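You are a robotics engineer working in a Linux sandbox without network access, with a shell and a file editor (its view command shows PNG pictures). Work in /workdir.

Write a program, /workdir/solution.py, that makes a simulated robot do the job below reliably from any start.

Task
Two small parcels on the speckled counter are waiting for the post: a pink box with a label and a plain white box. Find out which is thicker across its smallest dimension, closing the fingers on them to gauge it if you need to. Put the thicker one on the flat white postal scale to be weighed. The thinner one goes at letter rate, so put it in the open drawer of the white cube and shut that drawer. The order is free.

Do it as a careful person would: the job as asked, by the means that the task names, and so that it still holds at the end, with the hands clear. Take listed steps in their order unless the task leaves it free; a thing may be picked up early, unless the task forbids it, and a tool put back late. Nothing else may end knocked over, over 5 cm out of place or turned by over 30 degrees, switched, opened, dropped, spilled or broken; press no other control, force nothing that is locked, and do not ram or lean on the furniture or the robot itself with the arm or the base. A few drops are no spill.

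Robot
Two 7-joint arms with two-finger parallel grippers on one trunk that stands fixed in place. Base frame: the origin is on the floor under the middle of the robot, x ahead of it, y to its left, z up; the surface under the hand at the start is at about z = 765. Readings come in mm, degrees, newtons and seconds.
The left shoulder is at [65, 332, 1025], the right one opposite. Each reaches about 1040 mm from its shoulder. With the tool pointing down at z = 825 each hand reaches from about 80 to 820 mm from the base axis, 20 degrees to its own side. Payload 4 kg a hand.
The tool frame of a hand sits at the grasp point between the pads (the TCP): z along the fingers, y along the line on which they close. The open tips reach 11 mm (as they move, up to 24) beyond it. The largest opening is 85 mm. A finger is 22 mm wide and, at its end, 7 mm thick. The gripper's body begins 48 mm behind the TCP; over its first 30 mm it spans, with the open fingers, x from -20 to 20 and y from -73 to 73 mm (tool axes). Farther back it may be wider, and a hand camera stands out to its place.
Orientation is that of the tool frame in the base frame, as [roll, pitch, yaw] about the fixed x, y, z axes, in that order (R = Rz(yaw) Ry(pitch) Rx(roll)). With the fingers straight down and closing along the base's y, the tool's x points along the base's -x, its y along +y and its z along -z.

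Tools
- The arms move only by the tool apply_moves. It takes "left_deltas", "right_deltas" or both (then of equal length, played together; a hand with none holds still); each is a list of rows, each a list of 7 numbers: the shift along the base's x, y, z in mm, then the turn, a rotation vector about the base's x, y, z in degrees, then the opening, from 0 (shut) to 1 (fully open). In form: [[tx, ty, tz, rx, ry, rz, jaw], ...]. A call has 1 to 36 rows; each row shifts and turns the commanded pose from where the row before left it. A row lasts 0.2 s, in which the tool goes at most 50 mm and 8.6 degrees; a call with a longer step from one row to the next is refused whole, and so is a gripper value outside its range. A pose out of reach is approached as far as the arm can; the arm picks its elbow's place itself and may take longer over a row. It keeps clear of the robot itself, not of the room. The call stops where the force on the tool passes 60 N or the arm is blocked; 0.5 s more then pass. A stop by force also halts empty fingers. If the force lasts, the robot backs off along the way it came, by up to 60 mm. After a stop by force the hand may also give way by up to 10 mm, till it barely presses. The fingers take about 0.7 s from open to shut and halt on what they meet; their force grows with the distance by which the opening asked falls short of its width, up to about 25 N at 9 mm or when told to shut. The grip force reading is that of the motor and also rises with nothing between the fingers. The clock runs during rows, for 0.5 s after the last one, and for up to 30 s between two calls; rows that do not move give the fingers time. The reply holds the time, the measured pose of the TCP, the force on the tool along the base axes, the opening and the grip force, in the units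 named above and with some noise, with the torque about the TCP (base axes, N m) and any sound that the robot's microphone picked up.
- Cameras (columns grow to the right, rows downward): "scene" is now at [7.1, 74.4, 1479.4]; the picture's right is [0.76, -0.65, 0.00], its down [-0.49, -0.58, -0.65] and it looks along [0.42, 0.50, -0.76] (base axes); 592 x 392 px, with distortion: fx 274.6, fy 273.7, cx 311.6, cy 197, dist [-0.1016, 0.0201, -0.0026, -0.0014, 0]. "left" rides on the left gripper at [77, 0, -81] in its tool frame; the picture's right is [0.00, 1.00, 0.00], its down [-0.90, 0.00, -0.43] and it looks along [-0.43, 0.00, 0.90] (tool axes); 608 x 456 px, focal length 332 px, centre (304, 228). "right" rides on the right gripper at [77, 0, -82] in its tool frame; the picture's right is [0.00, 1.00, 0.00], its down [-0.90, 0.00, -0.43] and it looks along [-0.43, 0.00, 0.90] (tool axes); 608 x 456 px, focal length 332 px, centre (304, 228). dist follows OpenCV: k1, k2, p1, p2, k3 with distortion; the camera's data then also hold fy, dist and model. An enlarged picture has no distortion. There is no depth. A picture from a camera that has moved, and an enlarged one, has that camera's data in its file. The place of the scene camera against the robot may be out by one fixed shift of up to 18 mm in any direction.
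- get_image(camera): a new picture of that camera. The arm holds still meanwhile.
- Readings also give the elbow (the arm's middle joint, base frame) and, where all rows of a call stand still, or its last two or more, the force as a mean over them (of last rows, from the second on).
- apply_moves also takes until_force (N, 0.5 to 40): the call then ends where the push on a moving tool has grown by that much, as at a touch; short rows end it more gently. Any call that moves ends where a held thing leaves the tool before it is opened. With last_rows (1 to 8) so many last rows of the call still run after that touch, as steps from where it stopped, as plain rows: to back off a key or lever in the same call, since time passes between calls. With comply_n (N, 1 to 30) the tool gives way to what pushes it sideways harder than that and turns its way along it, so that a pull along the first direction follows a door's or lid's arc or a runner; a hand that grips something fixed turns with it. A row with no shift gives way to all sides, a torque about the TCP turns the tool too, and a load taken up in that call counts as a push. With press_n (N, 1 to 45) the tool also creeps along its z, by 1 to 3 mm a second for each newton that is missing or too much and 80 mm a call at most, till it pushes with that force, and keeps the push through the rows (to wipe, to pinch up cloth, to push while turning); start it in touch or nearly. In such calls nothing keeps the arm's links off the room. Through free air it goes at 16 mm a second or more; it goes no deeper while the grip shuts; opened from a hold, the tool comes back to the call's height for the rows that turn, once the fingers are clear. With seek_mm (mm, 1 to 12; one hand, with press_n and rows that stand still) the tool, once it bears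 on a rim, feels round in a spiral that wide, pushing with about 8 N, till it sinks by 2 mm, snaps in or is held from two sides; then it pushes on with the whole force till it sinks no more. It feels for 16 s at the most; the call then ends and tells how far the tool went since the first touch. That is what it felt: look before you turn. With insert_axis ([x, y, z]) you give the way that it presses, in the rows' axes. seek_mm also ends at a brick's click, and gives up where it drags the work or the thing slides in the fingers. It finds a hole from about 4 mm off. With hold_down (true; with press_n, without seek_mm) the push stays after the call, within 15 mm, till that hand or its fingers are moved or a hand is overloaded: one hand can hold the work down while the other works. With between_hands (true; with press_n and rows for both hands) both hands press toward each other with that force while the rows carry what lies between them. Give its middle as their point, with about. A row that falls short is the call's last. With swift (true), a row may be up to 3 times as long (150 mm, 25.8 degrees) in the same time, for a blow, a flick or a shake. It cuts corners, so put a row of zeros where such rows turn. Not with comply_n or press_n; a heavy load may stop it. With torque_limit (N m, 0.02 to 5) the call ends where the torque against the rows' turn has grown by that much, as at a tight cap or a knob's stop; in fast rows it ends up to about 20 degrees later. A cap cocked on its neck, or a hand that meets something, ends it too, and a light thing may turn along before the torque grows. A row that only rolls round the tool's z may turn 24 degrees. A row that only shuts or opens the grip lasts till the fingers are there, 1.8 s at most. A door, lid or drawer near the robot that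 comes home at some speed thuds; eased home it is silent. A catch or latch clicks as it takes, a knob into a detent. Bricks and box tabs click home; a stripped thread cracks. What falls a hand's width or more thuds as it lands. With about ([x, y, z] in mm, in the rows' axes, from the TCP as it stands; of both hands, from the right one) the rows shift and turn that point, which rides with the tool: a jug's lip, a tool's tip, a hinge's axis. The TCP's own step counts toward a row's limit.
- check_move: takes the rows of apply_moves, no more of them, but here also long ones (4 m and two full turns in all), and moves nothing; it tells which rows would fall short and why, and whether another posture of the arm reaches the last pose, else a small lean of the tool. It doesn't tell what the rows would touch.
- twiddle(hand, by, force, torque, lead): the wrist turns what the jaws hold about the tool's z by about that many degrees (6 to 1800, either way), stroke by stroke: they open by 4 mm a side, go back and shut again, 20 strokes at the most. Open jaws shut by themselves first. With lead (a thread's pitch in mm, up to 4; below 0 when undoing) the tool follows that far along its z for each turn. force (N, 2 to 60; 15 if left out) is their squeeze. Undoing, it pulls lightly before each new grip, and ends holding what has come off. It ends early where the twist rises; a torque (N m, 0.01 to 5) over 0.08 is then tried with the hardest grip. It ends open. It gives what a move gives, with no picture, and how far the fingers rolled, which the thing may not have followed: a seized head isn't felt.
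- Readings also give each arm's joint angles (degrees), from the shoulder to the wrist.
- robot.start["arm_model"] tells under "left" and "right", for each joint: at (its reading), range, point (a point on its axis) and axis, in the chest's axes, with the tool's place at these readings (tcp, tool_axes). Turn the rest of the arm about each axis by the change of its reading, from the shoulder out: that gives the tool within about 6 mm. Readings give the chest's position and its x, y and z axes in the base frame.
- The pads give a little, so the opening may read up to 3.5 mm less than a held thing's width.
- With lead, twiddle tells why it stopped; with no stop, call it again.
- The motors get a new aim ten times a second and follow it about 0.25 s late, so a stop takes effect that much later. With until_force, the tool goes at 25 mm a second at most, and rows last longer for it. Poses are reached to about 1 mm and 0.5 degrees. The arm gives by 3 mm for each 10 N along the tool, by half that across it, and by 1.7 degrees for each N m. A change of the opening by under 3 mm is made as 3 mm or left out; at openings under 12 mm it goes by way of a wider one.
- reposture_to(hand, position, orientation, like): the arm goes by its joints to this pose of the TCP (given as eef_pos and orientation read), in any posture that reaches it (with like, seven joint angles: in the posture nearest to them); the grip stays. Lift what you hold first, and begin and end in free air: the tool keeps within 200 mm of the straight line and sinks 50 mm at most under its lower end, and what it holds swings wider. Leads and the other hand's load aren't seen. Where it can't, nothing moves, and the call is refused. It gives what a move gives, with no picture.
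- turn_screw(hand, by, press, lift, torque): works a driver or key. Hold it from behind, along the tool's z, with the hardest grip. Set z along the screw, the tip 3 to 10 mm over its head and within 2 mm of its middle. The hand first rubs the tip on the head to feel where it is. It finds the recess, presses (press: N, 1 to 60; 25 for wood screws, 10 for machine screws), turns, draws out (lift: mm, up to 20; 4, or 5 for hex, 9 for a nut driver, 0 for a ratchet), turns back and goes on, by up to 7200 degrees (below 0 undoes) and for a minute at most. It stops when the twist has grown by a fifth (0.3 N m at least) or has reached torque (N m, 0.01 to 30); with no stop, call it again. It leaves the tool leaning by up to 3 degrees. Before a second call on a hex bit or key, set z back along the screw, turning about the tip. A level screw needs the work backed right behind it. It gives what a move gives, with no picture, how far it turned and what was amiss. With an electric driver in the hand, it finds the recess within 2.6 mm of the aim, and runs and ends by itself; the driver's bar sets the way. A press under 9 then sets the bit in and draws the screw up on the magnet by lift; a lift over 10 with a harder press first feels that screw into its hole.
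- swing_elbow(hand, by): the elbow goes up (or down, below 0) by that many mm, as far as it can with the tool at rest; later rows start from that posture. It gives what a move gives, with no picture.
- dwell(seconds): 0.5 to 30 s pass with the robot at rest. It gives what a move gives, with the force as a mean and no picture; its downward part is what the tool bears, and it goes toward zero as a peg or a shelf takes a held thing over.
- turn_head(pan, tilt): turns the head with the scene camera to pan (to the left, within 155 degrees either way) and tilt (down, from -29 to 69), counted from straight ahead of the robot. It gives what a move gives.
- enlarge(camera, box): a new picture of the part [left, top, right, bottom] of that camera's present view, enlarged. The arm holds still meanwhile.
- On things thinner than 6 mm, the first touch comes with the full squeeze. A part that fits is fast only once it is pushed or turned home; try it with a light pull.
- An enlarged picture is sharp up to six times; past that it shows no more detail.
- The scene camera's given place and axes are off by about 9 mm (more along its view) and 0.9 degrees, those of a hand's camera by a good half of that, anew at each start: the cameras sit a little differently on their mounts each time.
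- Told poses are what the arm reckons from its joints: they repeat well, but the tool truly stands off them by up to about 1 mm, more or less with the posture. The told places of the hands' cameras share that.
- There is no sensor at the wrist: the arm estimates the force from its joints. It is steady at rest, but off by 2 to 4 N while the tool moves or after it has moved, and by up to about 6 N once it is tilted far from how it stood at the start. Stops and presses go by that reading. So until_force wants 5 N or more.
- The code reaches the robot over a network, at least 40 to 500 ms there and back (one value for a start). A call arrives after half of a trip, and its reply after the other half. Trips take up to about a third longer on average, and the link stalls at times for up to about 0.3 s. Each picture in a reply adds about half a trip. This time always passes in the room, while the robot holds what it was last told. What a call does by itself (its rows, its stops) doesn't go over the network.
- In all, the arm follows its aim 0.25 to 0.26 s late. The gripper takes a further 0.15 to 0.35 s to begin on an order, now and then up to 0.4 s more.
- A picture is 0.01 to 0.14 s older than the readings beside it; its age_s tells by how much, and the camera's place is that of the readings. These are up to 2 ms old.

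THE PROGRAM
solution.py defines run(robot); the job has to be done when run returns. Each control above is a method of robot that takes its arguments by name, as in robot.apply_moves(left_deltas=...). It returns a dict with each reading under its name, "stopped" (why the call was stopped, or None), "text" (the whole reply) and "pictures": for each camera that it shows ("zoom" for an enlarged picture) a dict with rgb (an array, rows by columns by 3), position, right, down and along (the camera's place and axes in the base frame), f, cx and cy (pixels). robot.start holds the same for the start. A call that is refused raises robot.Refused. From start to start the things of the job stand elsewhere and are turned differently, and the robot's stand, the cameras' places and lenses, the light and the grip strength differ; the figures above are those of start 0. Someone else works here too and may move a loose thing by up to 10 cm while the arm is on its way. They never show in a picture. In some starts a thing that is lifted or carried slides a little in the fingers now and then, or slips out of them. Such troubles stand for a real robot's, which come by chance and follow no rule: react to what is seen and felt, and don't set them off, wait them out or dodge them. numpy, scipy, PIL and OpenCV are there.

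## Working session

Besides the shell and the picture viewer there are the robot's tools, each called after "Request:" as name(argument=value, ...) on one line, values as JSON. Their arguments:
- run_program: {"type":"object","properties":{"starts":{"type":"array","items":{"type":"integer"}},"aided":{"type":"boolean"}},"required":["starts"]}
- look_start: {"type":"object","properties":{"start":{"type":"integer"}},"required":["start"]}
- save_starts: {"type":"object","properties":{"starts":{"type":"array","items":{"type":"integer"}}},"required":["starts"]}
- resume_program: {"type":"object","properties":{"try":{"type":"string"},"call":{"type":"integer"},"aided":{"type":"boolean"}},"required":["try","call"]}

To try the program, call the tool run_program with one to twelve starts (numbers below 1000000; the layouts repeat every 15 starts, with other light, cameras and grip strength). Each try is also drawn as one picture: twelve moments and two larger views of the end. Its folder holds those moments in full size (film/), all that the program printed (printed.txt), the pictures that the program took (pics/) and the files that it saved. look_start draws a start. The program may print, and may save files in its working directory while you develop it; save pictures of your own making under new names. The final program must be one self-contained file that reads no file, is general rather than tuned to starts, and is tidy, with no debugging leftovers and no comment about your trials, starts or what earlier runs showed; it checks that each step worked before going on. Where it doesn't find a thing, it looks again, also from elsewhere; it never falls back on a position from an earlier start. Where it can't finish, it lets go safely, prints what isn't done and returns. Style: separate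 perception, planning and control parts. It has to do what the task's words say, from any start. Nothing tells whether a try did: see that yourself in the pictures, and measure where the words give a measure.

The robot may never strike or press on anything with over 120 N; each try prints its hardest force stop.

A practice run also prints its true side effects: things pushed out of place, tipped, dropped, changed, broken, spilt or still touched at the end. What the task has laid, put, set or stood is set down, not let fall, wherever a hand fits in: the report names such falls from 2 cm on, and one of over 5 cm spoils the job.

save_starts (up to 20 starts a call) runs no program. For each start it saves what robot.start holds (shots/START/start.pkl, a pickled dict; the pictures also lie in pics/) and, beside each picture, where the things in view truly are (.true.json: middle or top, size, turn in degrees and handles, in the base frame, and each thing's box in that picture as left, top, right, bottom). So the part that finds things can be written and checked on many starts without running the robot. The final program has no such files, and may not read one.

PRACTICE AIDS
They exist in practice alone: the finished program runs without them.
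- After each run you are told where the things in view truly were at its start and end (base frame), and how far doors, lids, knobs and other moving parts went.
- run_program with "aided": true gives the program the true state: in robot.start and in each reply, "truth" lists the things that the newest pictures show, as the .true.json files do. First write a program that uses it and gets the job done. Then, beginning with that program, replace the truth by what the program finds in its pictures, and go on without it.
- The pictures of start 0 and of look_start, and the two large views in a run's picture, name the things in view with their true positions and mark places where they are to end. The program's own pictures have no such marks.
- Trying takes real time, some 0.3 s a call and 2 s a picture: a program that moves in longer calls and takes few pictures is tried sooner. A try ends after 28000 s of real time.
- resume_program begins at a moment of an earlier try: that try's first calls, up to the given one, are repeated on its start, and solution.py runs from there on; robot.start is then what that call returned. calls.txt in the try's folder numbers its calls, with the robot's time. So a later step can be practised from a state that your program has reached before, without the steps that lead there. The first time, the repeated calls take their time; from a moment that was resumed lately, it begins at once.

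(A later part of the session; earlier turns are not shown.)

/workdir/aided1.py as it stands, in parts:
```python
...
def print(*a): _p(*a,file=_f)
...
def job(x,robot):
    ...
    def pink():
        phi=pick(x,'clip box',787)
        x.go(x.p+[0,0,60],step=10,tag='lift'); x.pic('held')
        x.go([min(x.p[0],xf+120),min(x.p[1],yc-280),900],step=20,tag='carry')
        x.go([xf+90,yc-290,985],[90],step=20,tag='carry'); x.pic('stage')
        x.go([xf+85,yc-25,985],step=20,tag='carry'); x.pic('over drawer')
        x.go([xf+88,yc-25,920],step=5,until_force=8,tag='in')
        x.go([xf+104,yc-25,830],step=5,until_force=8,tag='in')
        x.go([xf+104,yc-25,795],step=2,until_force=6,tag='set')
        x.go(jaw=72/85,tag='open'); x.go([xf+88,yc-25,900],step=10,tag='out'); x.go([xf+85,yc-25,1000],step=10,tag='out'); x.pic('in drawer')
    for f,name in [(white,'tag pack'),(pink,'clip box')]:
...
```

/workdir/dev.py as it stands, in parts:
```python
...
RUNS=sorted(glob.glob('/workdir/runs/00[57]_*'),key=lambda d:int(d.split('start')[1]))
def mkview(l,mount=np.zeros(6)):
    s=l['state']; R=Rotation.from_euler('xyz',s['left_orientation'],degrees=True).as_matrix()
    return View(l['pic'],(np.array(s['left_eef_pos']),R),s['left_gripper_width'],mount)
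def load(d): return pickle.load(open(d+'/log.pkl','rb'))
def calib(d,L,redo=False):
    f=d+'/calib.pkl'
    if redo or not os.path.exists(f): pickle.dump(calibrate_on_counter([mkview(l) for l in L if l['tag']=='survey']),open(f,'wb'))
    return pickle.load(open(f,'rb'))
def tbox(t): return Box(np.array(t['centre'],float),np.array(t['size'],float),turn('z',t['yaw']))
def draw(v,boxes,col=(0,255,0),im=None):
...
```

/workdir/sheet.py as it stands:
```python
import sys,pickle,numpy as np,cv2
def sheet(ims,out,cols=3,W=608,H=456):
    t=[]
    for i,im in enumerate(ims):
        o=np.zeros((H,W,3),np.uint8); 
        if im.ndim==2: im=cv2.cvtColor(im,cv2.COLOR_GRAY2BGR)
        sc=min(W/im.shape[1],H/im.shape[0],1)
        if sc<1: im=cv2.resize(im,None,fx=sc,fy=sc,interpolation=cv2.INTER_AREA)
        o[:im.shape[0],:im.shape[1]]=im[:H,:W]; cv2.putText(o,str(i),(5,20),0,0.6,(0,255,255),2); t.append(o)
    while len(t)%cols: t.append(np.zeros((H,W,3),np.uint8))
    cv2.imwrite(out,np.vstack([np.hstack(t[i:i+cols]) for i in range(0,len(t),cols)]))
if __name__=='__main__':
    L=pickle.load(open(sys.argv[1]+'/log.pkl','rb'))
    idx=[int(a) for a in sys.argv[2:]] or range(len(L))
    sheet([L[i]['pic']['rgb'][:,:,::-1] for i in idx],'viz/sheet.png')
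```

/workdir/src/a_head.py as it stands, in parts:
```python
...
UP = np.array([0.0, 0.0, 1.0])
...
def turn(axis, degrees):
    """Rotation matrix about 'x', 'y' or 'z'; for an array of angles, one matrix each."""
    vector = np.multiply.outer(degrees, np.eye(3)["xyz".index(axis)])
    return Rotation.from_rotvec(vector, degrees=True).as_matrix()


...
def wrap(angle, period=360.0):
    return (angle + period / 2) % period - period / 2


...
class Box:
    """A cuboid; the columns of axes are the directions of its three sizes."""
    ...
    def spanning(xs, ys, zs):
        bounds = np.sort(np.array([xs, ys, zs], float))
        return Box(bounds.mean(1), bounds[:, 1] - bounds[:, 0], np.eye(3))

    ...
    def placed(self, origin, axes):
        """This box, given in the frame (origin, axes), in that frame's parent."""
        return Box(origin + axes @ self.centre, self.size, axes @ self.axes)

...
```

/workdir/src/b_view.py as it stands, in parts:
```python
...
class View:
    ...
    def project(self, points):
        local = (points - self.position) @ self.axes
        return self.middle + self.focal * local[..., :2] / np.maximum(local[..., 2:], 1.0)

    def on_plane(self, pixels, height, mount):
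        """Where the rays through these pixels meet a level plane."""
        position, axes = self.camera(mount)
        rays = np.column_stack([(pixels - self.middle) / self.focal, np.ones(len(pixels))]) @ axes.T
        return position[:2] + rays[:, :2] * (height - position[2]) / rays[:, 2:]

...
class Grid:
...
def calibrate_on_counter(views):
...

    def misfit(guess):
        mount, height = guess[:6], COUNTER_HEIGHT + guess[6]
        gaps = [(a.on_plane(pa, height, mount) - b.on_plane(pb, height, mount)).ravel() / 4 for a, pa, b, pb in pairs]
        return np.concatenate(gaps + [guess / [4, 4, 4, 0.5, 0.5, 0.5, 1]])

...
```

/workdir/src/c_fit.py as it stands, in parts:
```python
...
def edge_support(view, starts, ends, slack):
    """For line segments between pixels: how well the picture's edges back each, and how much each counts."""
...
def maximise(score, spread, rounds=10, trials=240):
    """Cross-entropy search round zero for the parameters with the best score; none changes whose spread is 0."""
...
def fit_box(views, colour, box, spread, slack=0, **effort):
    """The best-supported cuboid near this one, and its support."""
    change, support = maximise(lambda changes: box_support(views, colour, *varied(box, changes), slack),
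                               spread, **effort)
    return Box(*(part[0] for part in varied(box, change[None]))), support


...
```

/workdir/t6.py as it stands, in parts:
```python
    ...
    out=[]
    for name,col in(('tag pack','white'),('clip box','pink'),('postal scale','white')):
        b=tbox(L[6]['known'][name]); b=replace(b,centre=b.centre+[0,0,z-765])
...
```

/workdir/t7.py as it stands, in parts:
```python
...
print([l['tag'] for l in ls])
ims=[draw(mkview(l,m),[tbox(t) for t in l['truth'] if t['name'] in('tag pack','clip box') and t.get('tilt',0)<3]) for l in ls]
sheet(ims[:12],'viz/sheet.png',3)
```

View /workdir/viz/sheet.png

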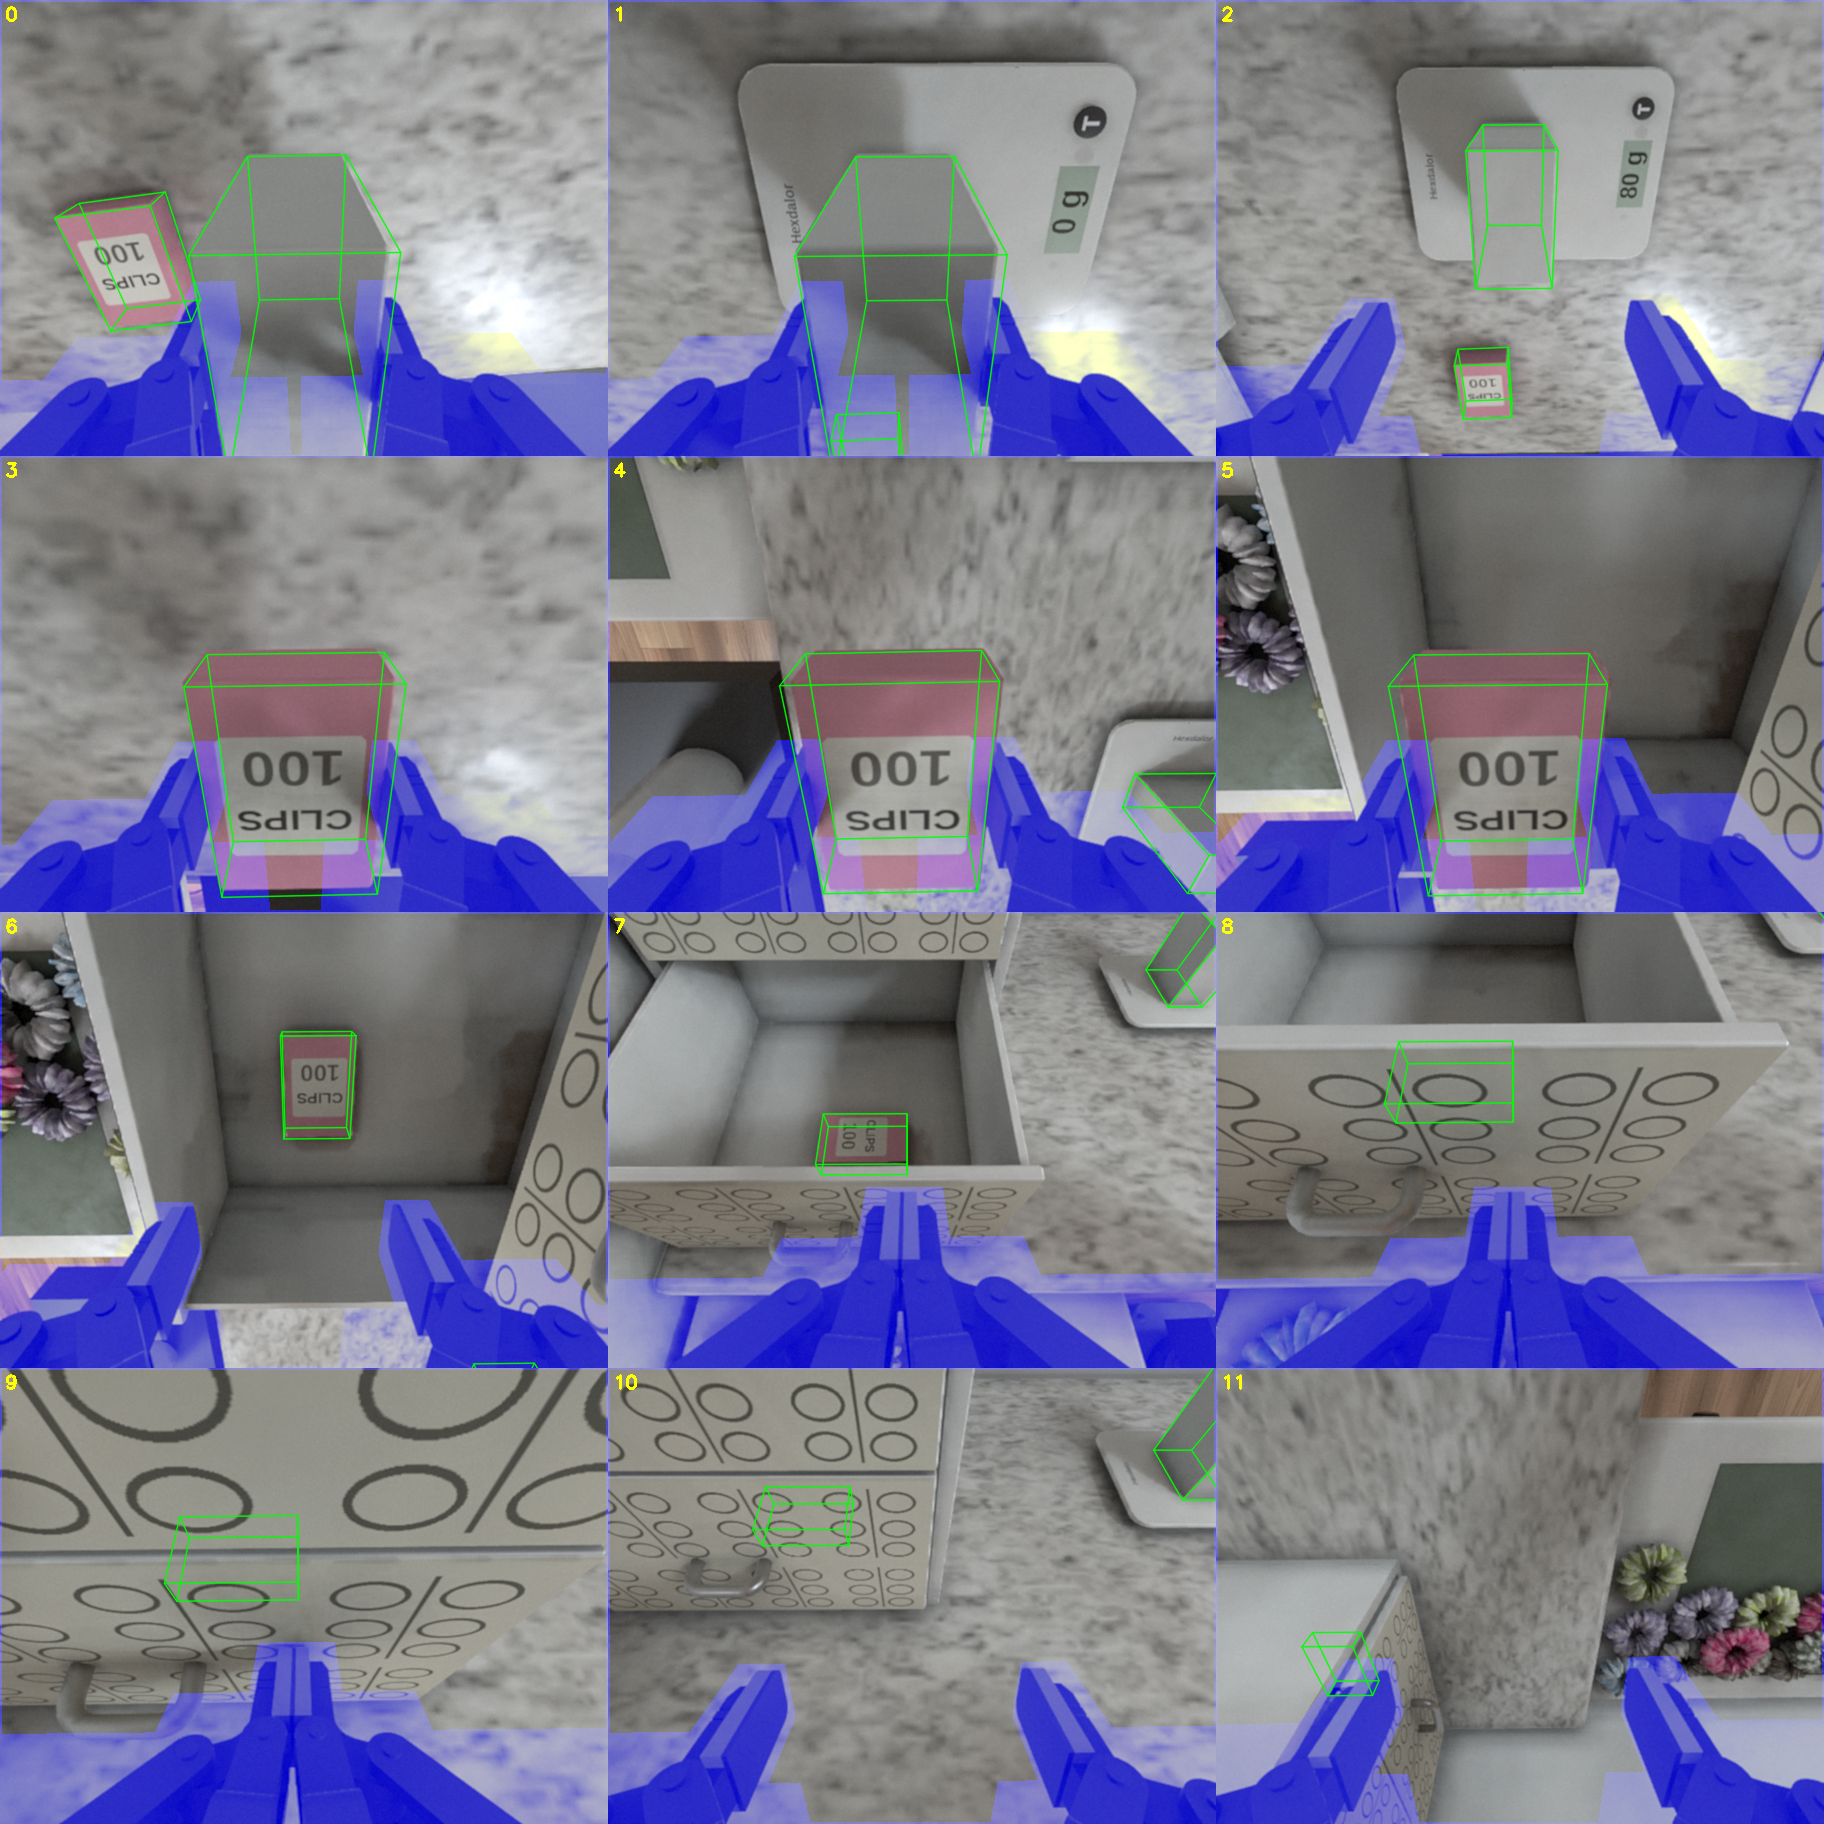

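```bash
cd /workdir && cat >> src/a_head.py <<'E'


@dataclass(frozen=True)
class Cube:
    """The white cube. Its frame starts on the counter under its middle; the lower drawer opens towards -x."""
    origin: np.ndarray
    yaw: float
    opening: float

    FRONT, FLOOR, RIM, HALF_INSIDE = -172.0, 21.0, 160.0, 136.0

    def to_world(self, points):
        return self.origin + np.asarray(points, float) @ turn("z", self.yaw).T

    def to_local(self, points):
        return (np.asarray(points, float) - self.origin) @ turn("z", self.yaw)

    @property
    def drawer_face(self):
        return self.FRONT - self.opening

    def _placed(self, *spans):
        return [Box.spanning(*span).placed(self.origin, turn("z", self.yaw)) for span in spans]

    @property
    def drawer_floor(self):
        inside = (-self.HALF_INSIDE, self.HALF_INSIDE)
        return self._placed(((self.drawer_face + 12, self.drawer_face + 304), inside, (14, self.FLOOR)))[0]

    @property
    def drawer_parts(self):
        face = self.drawer_face
        return self._placed(((face, face + 12), (-148, 148), (14, self.RIM + 10)),
                            ((face - 32, face), (-36, 36), (84, 100)),
                            *[((face + 12, -160), (s * self.HALF_INSIDE, s * 144), (14, self.RIM)) for s in (-1, 1)])

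    @property
    def fixed_parts(self):
        """The case, the upper drawer with its handle, what stands on top, and the shelf on the wall beside it."""
        return self._placed(((-160, 160), (-162, -150), (0, 346)), ((-160, 160), (162, 150), (0, 346)),
                            ((self.FRONT, 160), (-150, 150), (174, 346)),
                            ((self.FRONT - 32, self.FRONT), (-36, 36), (244, 260)),
                            ((-182, 160), (-179, 162), (346, 800)),
                            ((-420, 160), (118, 400), (285, 800)))

    @staticmethod
    def outline(openings):
        """For each opening, the edges that show from above, ahead and to the right, as pairs of points."""
        case = [((-160, -162, 0), (0, -162, 0)), ((0, -162, 0), (160, -162, 0)),
                ((-160, -162, 0), (-160, -162, 170)), ((-160, -162, 170), (-160, -162, 346)),
                ((-172, -148, 174), (-172, -148, 330)), ((-172, -148, 174), (-172, 0, 174))]
        walls = [((-160, y, z), (-160, y, z)) for y, z in ((-144, 17), (-144, 160), (-136, 160), (136, 160))]
        front = [((x, y, 170), (x, y + 148, 170)) for x in (-172, -160) for y in (-148, 0)]
        front += [((x, -148, 14), (x, -148, 170)) for x in (-172, -160)]
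        slides = np.array([(0, 0)] * len(case) + [(1, 0)] * len(walls) + [(1, 1)] * len(front))
        return np.array(case + walls + front, float) - np.multiply.outer(np.multiply.outer(openings, slides), [1, 0, 0])
E
cat > src/d_find.py <<'E'


# =================================================================================================
# Perception: finding the things of the job
# =================================================================================================

def cube_support(views, height, guesses, slack):
    """How well the pictures show the cube for each row of x, y, yaw and drawer opening."""
    ends = Cube.outline(guesses[:, 3]) @ turn("z", guesses[:, 2]).transpose(0, 2, 1)[:, None]
    ends += (guesses[:, :3] * [1, 1, 0] + UP * height)[:, None, None]
    support, weight = np.zeros(len(guesses)), np.full(len(guesses), 6.0)
    for view in views:
        pixels = view.project(ends)
        backed, counts = edge_support(view, pixels[:, :, 0], pixels[:, :, 1], slack)
        support, weight = support + backed.sum(1), weight + counts.sum(1)
    return support / weight


def fit_cube(views, cube, spread, slack=0):
    start = np.array([*cube.origin[:2], cube.yaw, cube.opening])
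    change, support = maximise(lambda changes: cube_support(views, cube.origin[2], start + changes, slack), spread)
    x, y, yaw, opening = start + change
    return Cube(np.array([x, y, cube.origin[2]]), yaw, opening), support


def find_cube(views, height):
    guesses = np.array(list(itertools.product(range(480, 820, 8), range(640, 1000, 8), (-6, 0, 6), (170, 200, 230))), float)
    rough = np.concatenate([cube_support(views, height, part, 3) for part in np.array_split(guesses, 30)])
    fits = []
    for _ in range(6):
        x, y, yaw, opening = best = guesses[rough.argmax()]
        cube, _ = fit_cube(views, Cube(np.array([x, y, height]), yaw, opening), [5, 5, 2, 10], slack=1.5)
        fits.append(fit_cube(views, cube, [2, 2, 0.5, 3]))
        rough[np.abs(guesses - best).max(1) < 12] = -1
    return sorted(fits, key=lambda fit: -fit[1])
E
cat > t8.py <<'E'
from dev import *
ims=[]
for d in RUNS:
    L=load(d); m,z=calib(d,L)
    V=[mkview(l,m) for l in L if l['tag']=='survey']
    D=[l for l in L if l['tag']=='drawer'][0]
    c=np.array(D['known']['white cube lower drawer']['centre']); T=np.array([c[0]-140+372,c[1]])
    t=time.time(); F=find_cube(V,z)
    f,s=F[0]
    bad=[(round(s,2),(f.origin[:2]-T).round(),round(f.opening)) for f,s in F if np.abs(f.origin[:2]-T).max()>5 or abs(f.opening-200)>5]
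    g,s2=fit_cube(V+[mkview(D,m)],f,[3,3,1,5])
    print(d[-7:],T,f.origin[:2]-T,f'{f.yaw:.1f} {f.opening:.1f} s={s:.2f} t={time.time()-t:.1f} |',g.origin[:2]-T,f'{g.yaw:.1f} {g.opening:.1f} s={s2:.2f}',bad[:1])
    if len(ims)<6:
        for v in (V[-1],mkview(D,m)):
            im=draw(v,[])
            for a,b in v.project(g.to_world(Cube.outline(g.opening))): cv2.line(im,tuple(np.int32(a*8).tolist()),tuple(np.int32(b*8).tolist()),(0,255,0),1,cv2.LINE_AA,3)
            ims.append(im)
sheet(ims,'viz/sheet.png',3)
E
python3 t8.py
```

```text
_start0 [695. 822.] [-0.4 -0.5] 0.4 200.6 s=0.61 t=6.4 | [-0.2 -1. ] 0.2 200.1 s=0.64 [(0.56, array([-8., -1.]), 192)]
_start1 [645. 822.] [-2.9 -0.7] 0.5 200.2 s=0.57 t=4.0 | [-2.6 -1. ] 0.1 202.9 s=0.61 [(0.51, array([-11.,  -1.]), 192)]
_start2 [645. 822.] [-0.6  2.5] 0.4 200.7 s=0.56 t=4.0 | [-0.5  2.5] 0.5 200.8 s=0.53 [(0.46, array([-26.,   3.]), 175)]
_start3 [645. 872.] [0.  2.4] 0.6 200.0 s=0.56 t=4.0 | [0.9 1.9] 0.3 202.3 s=0.60 [(0.51, array([-11.,   2.]), 189)]
_start4 [645. 772.] [-0.2  1.8] 0.2 200.2 s=0.58 t=3.9 | [0.3 1.3] -0.0 203.0 s=0.61 [(0.51, array([-8.,  2.]), 192)]
_start5 [595. 772.] [-1.3  1.7] 0.0 202.9 s=0.62 t=4.0 | [-1.7  1.7] 0.1 202.6 s=0.64 [(0.62, array([-2.,  2.]), 191)]
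_start6 [645. 772.] [-0.2  0.3] 0.1 200.5 s=0.57 t=4.0 | [-0.1 -0. ] 0.1 199.6 s=0.61 [(0.51, array([-12.,   0.]), 189)]
_start7 [595. 822.] [1.5 1.6] 0.1 202.9 s=0.59 t=3.9 | [1.2 1.5] 0.1 202.6 s=0.63 [(0.5, array([-9.,  2.]), 193)]
_start8 [595. 872.] [-0.6  2.3] 0.2 203.6 s=0.59 t=4.0 | [-0.9  2.2] 0.2 203.3 s=0.64 [(0.5, array([-11.,   2.]), 193)]
_start9 [645. 872.] [0.8 0.6] 0.4 200.2 s=0.53 t=4.1 | [ 1.1 -0. ] 0.1 198.8 s=0.58 [(0.48, array([-10.,   1.]), 189)]
start10 [595. 822.] [-0.5 -1.9] 0.2 203.1 s=0.58 t=4.1 | [-0.8 -1.7] 0.2 202.9 s=0.63 []
start11 [695. 822.] [1.5 2.6] 0.3 200.4 s=0.54 t=4.0 | [1.7 1.9] 0.2 200.1 s=0.58 [(0.48, array([-11.,   3.]), 188)]
start12 [645. 822.] [-1.3 -0.6] 0.3 200.7 s=0.61 t=4.1 | [-1.2 -0.8] 0.1 203.1 s=0.64 [(0.54, array([-11.,  -1.]), 191)]
start13 [645. 872.] [-2.8  1.7] 0.5 200.9 s=0.55 t=4.2 | [-2.5  1.6] 0.2 203.3 s=0.58 [(0.47, array([-12.,   2.]), 192)]
start14 [645. 822.] [1.4 0. ] 0.1 203.8 s=0.60 t=4.1 | [1.3 0.1] 0.1 199.3 s=0.63 [(0.54, array([-9., -0.]), 193)]
```

View /workdir/viz/sheet.png

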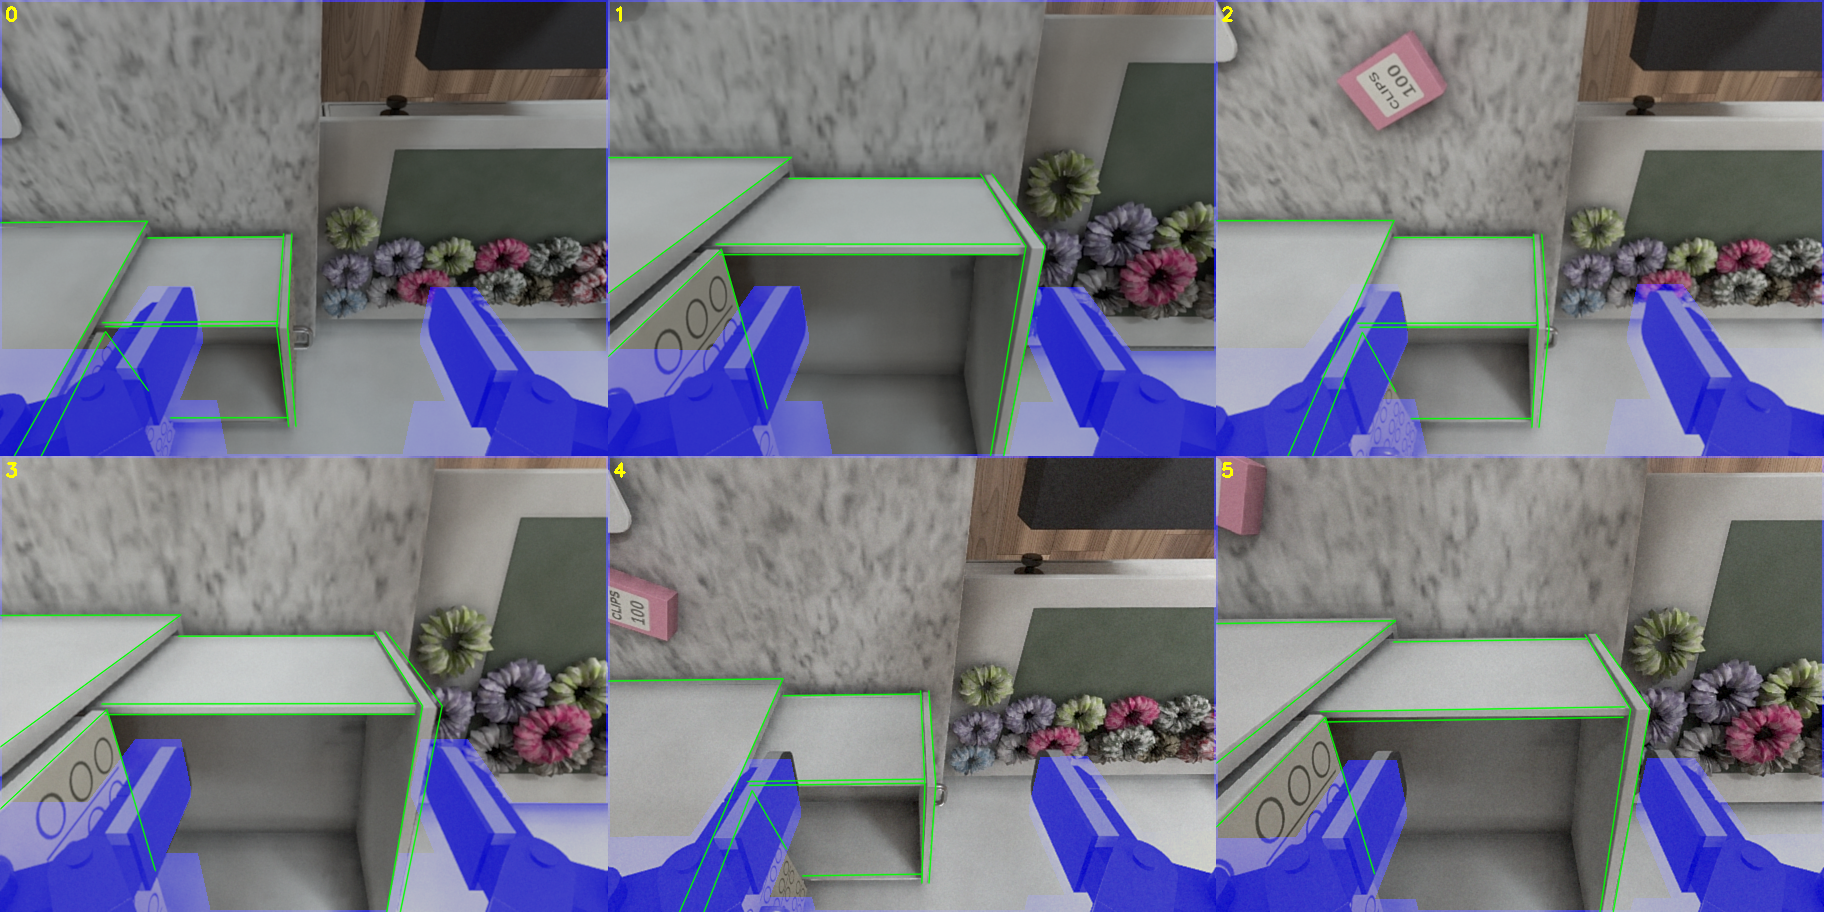

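```bash
cd /workdir && python3 - <<'E'
s=open('/workdir/src/b_view.py').read()
s=s[:s.index('    def misfit(guess):')]+'''    def misfit(guess, tolerance):
        mount, height = guess[:6], COUNTER_HEIGHT + guess[6]
        gaps = [(a.on_plane(pa, height, mount) - b.on_plane(pb, height, mount)).ravel() for a, pa, b, pb in pairs]
        forgiving = [np.sign(gap) * np.sqrt(np.log1p((gap / tolerance) ** 2)) for gap in gaps]
        return np.concatenate(forgiving + [guess / [2, 2, 2, 0.25, 0.25, 0.25, 0.15]])

    guess = np.zeros(7)
    for tolerance in (8.0, 1.5):
        guess = least_squares(misfit, guess, args=(tolerance,)).x
    return guess[:6], COUNTER_HEIGHT + guess[6]
'''
open('/workdir/src/b_view.py','w').write(s)
E
cat > t9.py <<'E'
from dev import *
acc={}
segs={
 'body bottom y':(((-150,-162,0),(100,-162,0)),1),
 'body vert x':(((-160,-162,20),(-160,-162,250)),0),
 'upper vert x':(((-172,-148,180),(-172,-148,320)),0),
 'upper bottom x':(((-172,-140,174),(-172,0,174)),0),
 'upper bottom z':(((-172,-140,174),(-172,0,174)),2),
 'wall bottom z':(((-350,-144,17),(-180,-144,17)),2),
 'wall top y':(((-350,-140,160),(-180,-140,160)),1),
 'far wall y':(((-350,140,160),(-200,140,160)),1),
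 'front top x':(((-366,-140,170),(-366,60,170)),0),
 'front vert x':(((-366,-148,30),(-366,-148,160)),0),
}
offs=np.arange(-16,17.)
for d in RUNS:
    L=load(d); m,z=calib(d,L,True); print(d[-7:],m.round(1),round(z,1))
    V=[mkview(l,m) for l in L if l['tag']=='survey']
    b=tbox(L[6]['known']['postal scale']); f,_=fit_box(V,'white',b,[3,3,0,0,0,1,0,0,0]); off=(f.centre-b.centre)*[1,1,0]
    D=[l for l in L if l['tag']=='drawer'][0]
    c=np.array(D['known']['white cube lower drawer']['centre']); T=np.array([c[0]-140+372,c[1],765])+off
    for tag,v in [('s',V[-1]),('d',mkview(D,m))]+[(t[0],mkview([l for l in L if l['tag']==t][0],m)) for t in('in drawer','front') if any(l['tag']==t for l in L)]:
        for k,(sg,ax) in segs.items():
            P=v.project(T+np.array(sg,float)[None]+offs[:,None,None]*np.eye(3)[ax])
            a,w=edge_support(v,P[:,None,0],P[:,None,1],0)
            acc.setdefault((k,tag),[]).append(a[:,0])
print(' '*18,' '.join(f'{int(o):2d}'[-2:] for o in offs))
for k in sorted(acc):
    a=np.mean(acc[k],0)
    if a.max()>0.2: print(f'{k[0]:15s} {k[1]} ',' '.join(f'{max(0,int(x*10+.5)):2d}' for x in a))
E
python3 t9.py
```

```text
_start0 [-1.7  0.4 -3.7 -0.1 -0.5 -0.1] 764.9
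_start1 [-0.8 -0.7 -1.5 -0.2 -0.  -0.1] 765.0
_start2 [-1.6 -1.8 -3.1 -0.2  0.2  0.3] 764.8
_start3 [-0.6  1.9 -8.7  0.1  0.2  0.6] 764.9
_start4 [ 1.6 -0.1 -2.9 -0.2  0.1  0.3] 764.9
_start5 [ 2.4  4.4  4.2 -0.3  0.1  0.2] 765.0
_start6 [-0.   1.  -2.8 -0.3  0.6 -0.5] 765.0
_start7 [ 3.4 -3.9 -4.6  0.3  0.4  0.3] 765.0
_start8 [-1.   0.6 -7.8  0.1  0.   0.1] 764.9
_start9 [-0.8 -2.2  7.2 -0.3  0.3 -0.2] 765.0
start10 [-3.1 -4.1 -8.3  0.1 -0.1 -0.2] 765.0
start11 [-6.6  5.6 -8.8 -0.2 -0.5 -0.2] 764.8
start12 [ 1.3  2.2  4.8 -0.3 -0.  -0. ] 765.0
start13 [-0.9 -1.8  1.5  0.1 -0.2 -0.1] 765.1
start14 [-3.9 -2.9 13.7  0.1 -0.3  0.5] 765.0
                   16 15 14 13 12 11 10 -9 -8 -7 -6 -5 -4 -3 -2 -1  0  1  2  3  4  5  6  7  8  9 10 11 12 13 14 15 16
body bottom y   d   2  1  1  1  1  1  1  1  2  3  3  2  2  1  1  3  7  8  5  2  1  2  3  4  4  4  4  4  4  3  2  1  1
body bottom y   f   2  2  3  3  3  3  3  3  3  3  2  2  2  2  2  2  2  2  2  2  2  2  3  3  4  4  4  4  4  3  3  3  3
body bottom y   i   1  1  1  1  1  1  1  1  0  0  0  1  1  1  2  2  2  2  2  2  2  1  1  2  2  3  3  2  1  0  1  1  1
body bottom y   s   2  3  3  3  4  4  4  5  5  5  4  3  2  1  2  5  8 10  9  8  6  4  3  3  3  3  4  5  5  6  6  6  6
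body vert x     d   7  7  4  2  1  0  1  1  2  2  2  2  2  4  7  7  6  3  1  0  0  0  0  0  0  0  0  0  0  0  0  0  1
body vert x     f   0  0  0  0  0  0  0  0  0  0  1  1  1  2  2  2  2  2  2  2  1  1  1  1  1  1  1  1  1  1  1  1  1
body vert x     s   3  3  3  3  3  2  1  1  2  3  3  2  2  1  2  3  4  4  3  1  0  0  0  0  0  0  0  0  0  0  0  0  0
far wall y      f   0  0  0  0  0  0  0  0  0  0  0  0  0  1  0  0  0  0  0  1  0  1  2  4  4  2  1  1  1  2  1  1  1
far wall y      s   1  1  1  1  1  0  0  0  0  0  0  1  1  1  1  1  2  2  2  3  4  4  5  6  7  7  8  9  9  9  9  8  8
front top x     d   0  0  0  0  0  0  0  0  1  2  3  3  2  0  0  0  0  2  7 10  6  2  1  1  1  1  1  1  1  1  0  0  1
front top x     f   2  2  1  1  2  3  3  2  1  2  6  7  3  0  0  0  0  0  2  7  9  4  0  0  0  0  0  0  0  0  0  0  0
front top x     i   2  1  1  1  1  1  0  0  0  1  3  5  2  0  0  0  0  0  2  6  4  1  0  0  0  1  1  0  0  0  0  1  1
front top x     s   0  0  0  1  1  1  1  2  4  4  3  3  2  1  0  0  1  4  7  9  9  6  4  3  3  4  5  5  4  3  2  2  2
front vert x    d   0  1  1  1  1  1  1  1  1  1  4  9 10  6  2  0  0  1  3  7 10  6  3  7  9  6  2  1  1  1  1  1  1
front vert x    f   0  0  0  0  0  0  0  0  0  0  1  3  3  1  0  0  0  0  0  0  1  1  1  0  0  0  0  0  0  0  0  0  0
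front vert x    i   0  0  0  0  0  0  0  0  0  1  1  1  1  1  1  2  4  4  1  1  2  3  4  3  2  2  2  2  2  1  1  1  1
front vert x    s   2  1  1  1  1  1  1  1  2  5  9 10  8  4  1  0  1  4  9  9  5  4  7  6  4  3  3  3  3  2  1  0  0
upper bottom x  d   0  0  0  0  0  0  0  0  0  0  0  0  0  0  0  1  2  2  1  0  0  1  1  1  0  0  0  0  0  0  0  1  1
upper bottom x  f   0  0  0  0  0  0  0  0  0  0  0  0  0  1  4  6  9 10  9  6  3  1  0  0  1  2  2  3  3  2  2  2  2
upper bottom x  i   0  0  0  0  0  0  0  1  1  1  1  1  1  0  0  0  4  6  2  0  0  1  1  2  2  1  0  0  0  0  0  0  0
upper bottom x  s   0  0  0  0  0  0  0  0  0  0  0  0  0  0  1  2  3  2  1  1  0  0  0  0  0  0  0  0  0  0  0  0  0
upper bottom z  d   0  0  0  0  0  0  0  0  0  0  0  0  0  0  1  2  2  2  1  0  0  0  1  1  1  1  1  1  0  0  0  0  0
upper bottom z  f   0  0  0  0  0  0  0  0  0  0  0  0  0  0  1  4  9  9  4  1  0  1  3  3  3  3  2  0  0  0  0  0  0
upper bottom z  i   0  1  1  1  1  2  1  1  1  1  1  1  0  0  0  1  4  7  4  1  0  0  1  1  2  2  1  0  0  0  0  0  0
upper bottom z  s   0  0  0  0  0  0  0  0  0  0  0  0  1  1  2  2  3  2  2  1  1  1  1  0  0  0  0  0  0  0  0  0  0
wall bottom z   d   2  2  1  1  1  1  1  1  2  3  4  6  8  9 10 11 11 11 10  9  7  6  4  3  2  1  1  1  0  0  1  1  1
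wall bottom z   f   2  2  2  2  1  1  1  1  1  1  1  1  1  1  1  1  1  1  1  1  1  1  1  1  1  1  1  1  1  1  0  0  0
wall bottom z   i   7  8  8  8  7  6  5  4  3  2  3  5  6  7  7  6  5  4  4  5  5  6  6  7  6  5  5  4  3  3  3  3  3
wall bottom z   s   4  4  3  3  3  2  2  1  1  1  2  4  7 10 11 11 10  8  5  3  1  1  1  1  1  1  1  1  2  2  2  3  3
wall top y      d   0  0  0  0  0  0  0  0  0  0  0  0  0  1  6  7  2  0  2  7 11  6  1  0  0  0  0  0  0  0  0  0  0
wall top y      f   0  0  0  0  0  0  0  0  0  0  3  7  3  1  0  2  8 10  5  1  0  0  0  0  0  0  0  0  0  1  1  1  2
wall top y      i   0  0  0  1  1  1  1  0  1  2  2  1  1  2  5  7  5  2  0  0  0  0  0  0  0  0  0  1  0  0  0  0  0
wall top y      s   0  0  0  0  0  0  0  0  0  0  0  0  0  1  1  2  3  4  4  5  6  7  8  8  7  5  4  2  1  1  1  0  0
```

```bash
cd /workdir && python3 - <<'E'
s=open('/workdir/src/a_head.py').read()
s=s.replace("((-144, 17), (-144, 160), (-136, 160), (136, 160))","((-143, 16), (-143, 163), (-137, 163), (143, 163))")
s=s.replace("for x in (-172, -160) for y in (-148, 0)]","for x in (-172, -163) for y in (-148, 0)]")
s=s.replace("((x, -148, 170)) for x in (-172, -160)]","XX")
s=s.replace("(x, -148, 170)) for x in (-172, -160)]","(x, -148, 170)) for x in (-171, -162)]")
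s=s.replace("-172.0, 21.0, 160.0, 136.0","-172.0, 21.0, 164.0, 136.0").replace("(14, self.RIM + 10)","(14, 170)")
open('/workdir/src/a_head.py','w').write(s)
E
python3 t8.py | cut -c1-140
cat > t10.py <<'E'
from dev import *
rng=np.random.default_rng(0)
res={}
for d in RUNS:
    L=load(d); m,z=calib(d,L)
    V=[mkview(l,m) for l in L if l['tag']=='survey']
    b=tbox(L[6]['known']['postal scale']); f,_=fit_box(V,'white',b,[3,3,0,0,0,1,0,0,0]); off=(f.centre-b.centre)*[1,1,0]
    for l in L:
        tg=l['tag']
        name={'above tag pack':0,'pre tag pack':0,'grip tag pack':0,'placed':0,'above clip box':1,'pre clip box':1,'grip clip box':1,'in drawer':1}.get(tg)
        if name is None: continue
        col=('white','pink')[name]; t=l['known'][('tag pack','clip box')[name]]
        if t.get('tilt',0)>3: continue
        b=tbox(t); b=replace(b,centre=b.centre+off,size=np.array([[48.3,88.3,99],[60,89.5,24.5]][name]))
        v=mkview(l,m)
        g=replace(b,centre=b.centre+rng.normal(0,[2,2,0]))
        f,s=fit_box([v],col,g,[3,3,0,0,0,2,0,0,0],slack=1.5,rounds=4)
        f,s=fit_box([v],col,f,[1.5,1.5,0,0,0,1,0,0,0],rounds=6)
        fs=[]
        for k in range(4):
            sh=b.axes@[[35,0,0],[0,50,0],[0,-50,0],[-30,40,0]][k]
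            g=replace(b,centre=b.centre+sh)
            g,_=fit_box([v],col,g,[3,3,0,0,0,2,0,0,0],slack=1.5,rounds=4)
            fs.append(fit_box([v],col,g,[1.5,1.5,0,0,0,1,0,0,0],rounds=6)[1])
        res.setdefault(tg,[]).append((s,np.linalg.norm(f.centre-b.centre),abs(wrap(f.yaw-b.yaw)),max(fs)))
np.set_printoptions(precision=2)
for k,r in res.items():
    r=np.array(r); print(k); print('  s',r[:,0]); print('  false',r[:,3]); print('  err',r[:,1].round(1),'yaw',r[:,2].max())
E
python3 t10.py
```

```text
_start0 [695. 822.] [-0.3 -1.5] 0.3 199.9 s=0.62 t=4.4 | [-0.6 -1.6] 0.2 200.0 s=0.72 [(0.58, array([-9., -2.]), 191)]
_start1 [645. 822.] [-2.3 -1.1] 0.3 201.0 s=0.65 t=4.1 | [-2.9 -0.9] 0.2 200.0 s=0.72 [(0.59, array([-13.,  -1.]), 190)]
_start2 [645. 822.] [-0.3  1.5] 0.2 201.2 s=0.63 t=4.0 | [-0.6  0.9] 0.5 200.6 s=0.66 [(0.56, array([-11.,   2.]), 191)]
_start3 [645. 872.] [0.2 2. ] 0.3 200.6 s=0.62 t=4.0 | [0.6 1.6] 0.3 199.6 s=0.68 [(0.6, array([0., 2.]), 192)]
_start4 [645. 772.] [-0.2  1.3] 0.2 200.4 s=0.64 t=4.0 | [-0.4  1.6] 0.2 199.6 s=0.71 [(0.57, array([-8.,  1.]), 192)]
_start5 [595. 772.] [-2.1  1.8] 0.3 200.4 s=0.69 t=4.1 | [-2.2  1.8] 0.3 199.6 s=0.74 []
_start6 [645. 772.] [0. 0.] 0.1 200.8 s=0.64 t=4.1 | [-0.4 -0.1] 0.2 200.4 s=0.72 [(0.58, array([-12.,   0.]), 189)]
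_start7 [595. 822.] [1.2 1.5] 0.3 200.8 s=0.65 t=4.2 | [0.6 1.6] 0.3 199.6 s=0.71 [(0.57, array([-10.,   1.]), 190)]
_start8 [595. 872.] [-0.8  2.2] 0.3 201.5 s=0.67 t=4.3 | [-1.5  2.2] 0.3 200.0 s=0.73 [(0.59, array([-11.,   2.]), 191)]
_start9 [645. 872.] [1.3 0.1] 0.3 201.3 s=0.63 t=4.4 | [0.7 0.1] 0.3 200.0 s=0.69 [(0.56, array([-1.,  3.]), 192)]
start10 [595. 822.] [-0.6 -2. ] 0.3 201.0 s=0.66 t=4.3 | [-1.1 -1.8] 0.3 200.1 s=0.72 [(0.56, array([11., -2.]), 212)]
start11 [695. 822.] [1.3 1.7] 0.3 199.5 s=0.55 t=4.3 | [1.  1.7] 0.3 199.9 s=0.63 [(0.47, array([-11.,   2.]), 187)]
start12 [645. 822.] [-1.4 -0.8] 0.3 201.0 s=0.68 t=4.3 | [-1.8 -0.6] 0.3 199.9 s=0.74 [(0.62, array([-11.,  -1.]), 191)]
start13 [645. 872.] [-2.2  1.4] 0.3 201.4 s=0.62 t=4.4 | [-2.7  1.5] 0.2 200.4 s=0.70 [(0.56, array([-12.,   1.]), 192)]
start14 [645. 822.] [1.  0.2] 0.3 200.9 s=0.69 t=4.8 | [0.7 0.4] 0.3 200.0 s=0.74 [(0.64, array([-8., -0.]), 192)]
above tag pack
  s [0.63 0.72 0.76 0.71 0.76 0.71 0.59 0.76 0.78 0.78 0.74 0.81 0.82 0.79 0.72 0.81 0.67 0.72]
  false [0.17 0.16 0.23 0.21 0.21 0.21 0.1  0.11 0.18 0.23 0.13 0.19 0.2  0.13 0.18 0.15 0.18 0.17]
  err [1.6 1.1 0.4 0.4 0.5 0.6 2.1 0.2 0.7 0.6 0.9 1.2 0.4 0.4 1.1 0.6 0.3 0.4] yaw 1.1723861778685318
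pre tag pack
  s [0.65 0.68 0.67 0.64 0.67 0.71 0.52 0.75 0.72 0.68 0.62 0.73 0.73 0.72 0.66 0.72 0.61 0.72]
  false [0.17 0.18 0.19 0.19 0.2  0.23 0.12 0.16 0.27 0.15 0.13 0.23 0.22 0.25 0.21 0.32 0.15 0.29]
  err [1.4 1.  0.2 0.3 1.7 0.5 2.1 0.4 0.9 0.4 1.  0.6 0.4 0.6 0.1 0.5 0.5 1. ] yaw 1.3392764581652727
grip tag pack
  s [0.54 0.55 0.48 0.62 0.46 0.45 0.39 0.65 0.57 0.48 0.39 0.66 0.64 0.39 0.63 0.54 0.49 0.57]
  false [0.34 0.31 0.4  0.17 0.11 0.26 0.44 0.34 0.28 0.3  0.31 0.24 0.33 0.29 0.16 0.33 0.42 0.31]
  err [1.8 0.8 1.8 2.2 1.7 2.6 1.5 1.3 2.2 0.7 0.8 2.3 1.8 2.7 0.6 1.4 1.5 1.9] yaw 2.7208946056907166
placed
  s [0.76 0.76 0.69 0.73 0.54 0.74 0.74 0.74 0.73 0.8  0.72 0.69 0.68 0.78]
  false [0.43 0.27 0.27 0.31 0.26 0.32 0.31 0.31 0.28 0.55 0.33 0.33 0.29 0.25]
  err [0.9 1.3 0.7 0.8 1.2 0.3 0.5 0.3 1.3 1.6 1.3 0.1 1.4 1. ] yaw 1.1410177065841367
above clip box
  s [0.81 0.84 0.82 0.81 0.84 0.82 0.78 0.8  0.85 0.79 0.82 0.8  0.83 0.77 0.82 0.82 0.84 0.77 0.84 0.83 0.81 0.8  0.85 0.83 0.81 0.82 0.83 0.8  0.81 0.83]
  false [0.21 0.38 0.34 0.38 0.33 0.37 0.34 0.18 0.17 0.38 0.22 0.2  0.33 0.19 0.38 0.14 0.23 0.17 0.37 0.38 0.28 0.29 0.36 0.31 0.34 0.22 0.23 0.21 0.2  0.22]
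  err [1.1 0.8 0.7 0.7 1.1 1.3 1.2 0.6 0.7 0.2 0.6 0.1 0.5 0.8 0.7 0.4 0.5 0.4 0.3 0.6 0.5 0.4 0.7 1.  0.7 0.4 0.5 0.9 1.1 0.2] yaw 0.843618406379619
pre clip box
  s [0.81 0.75 0.72 0.74 0.75 0.74 0.8  0.78 0.74 0.78 0.81 0.74 0.81 0.76 0.64 0.73 0.75 0.71 0.78 0.67 0.79 0.77 0.74 0.78 0.76 0.78 0.73]
  false [0.19 0.21 0.15 0.24 0.3  0.21 0.27 0.26 0.28 0.21 0.25 0.18 0.24 0.14 0.25 0.22 0.23 0.22 0.28 0.3  0.4  0.32 0.19 0.17 0.19 0.19 0.23]
  err [0.9 0.8 5.8 1.3 1.4 0.6 0.6 0.4 0.9 0.1 0.7 0.7 0.7 0.5 1.8 0.6 0.6 0.3 0.5 2.  1.3 0.7 0.5 0.8 0.4 1.1 0.4] yaw 0.6638207951864956
grip clip box
  s [0.5  0.41 0.32 0.45 0.5  0.5  0.48 0.47 0.49 0.57 0.57 0.47 0.43 0.47 0.51 0.49 0.55 0.51 0.47 0.46 0.47]
  false [0.18 0.23 0.21 0.1  0.15 0.1  0.17 0.22 0.12 0.19 0.14 0.12 0.16 0.12 0.22 0.11 0.1  0.24 0.1  0.15 0.18]
  err [2.2 3.5 1.7 1.5 2.6 2.7 3.1 2.1 1.6 1.2 1.3 2.1 1.8 1.7 2.5 3.  2.2 3.  0.9 1.6 1.4] yaw 1.7248590632319178
in drawer
  s [0.74 0.76 0.73 0.77 0.76 0.74 0.75 0.74 0.78 0.75 0.75 0.77 0.82 0.73]
  false [0.18 0.28 0.19 0.31 0.21 0.36 0.3  0.33 0.29 0.2  0.27 0.36 0.19 0.29]
  err [2.  1.3 1.2 0.7 1.4 1.2 0.8 0.4 1.1 2.2 1.1 1.7 0.2 0.7] yaw 0.5878053872435203
```

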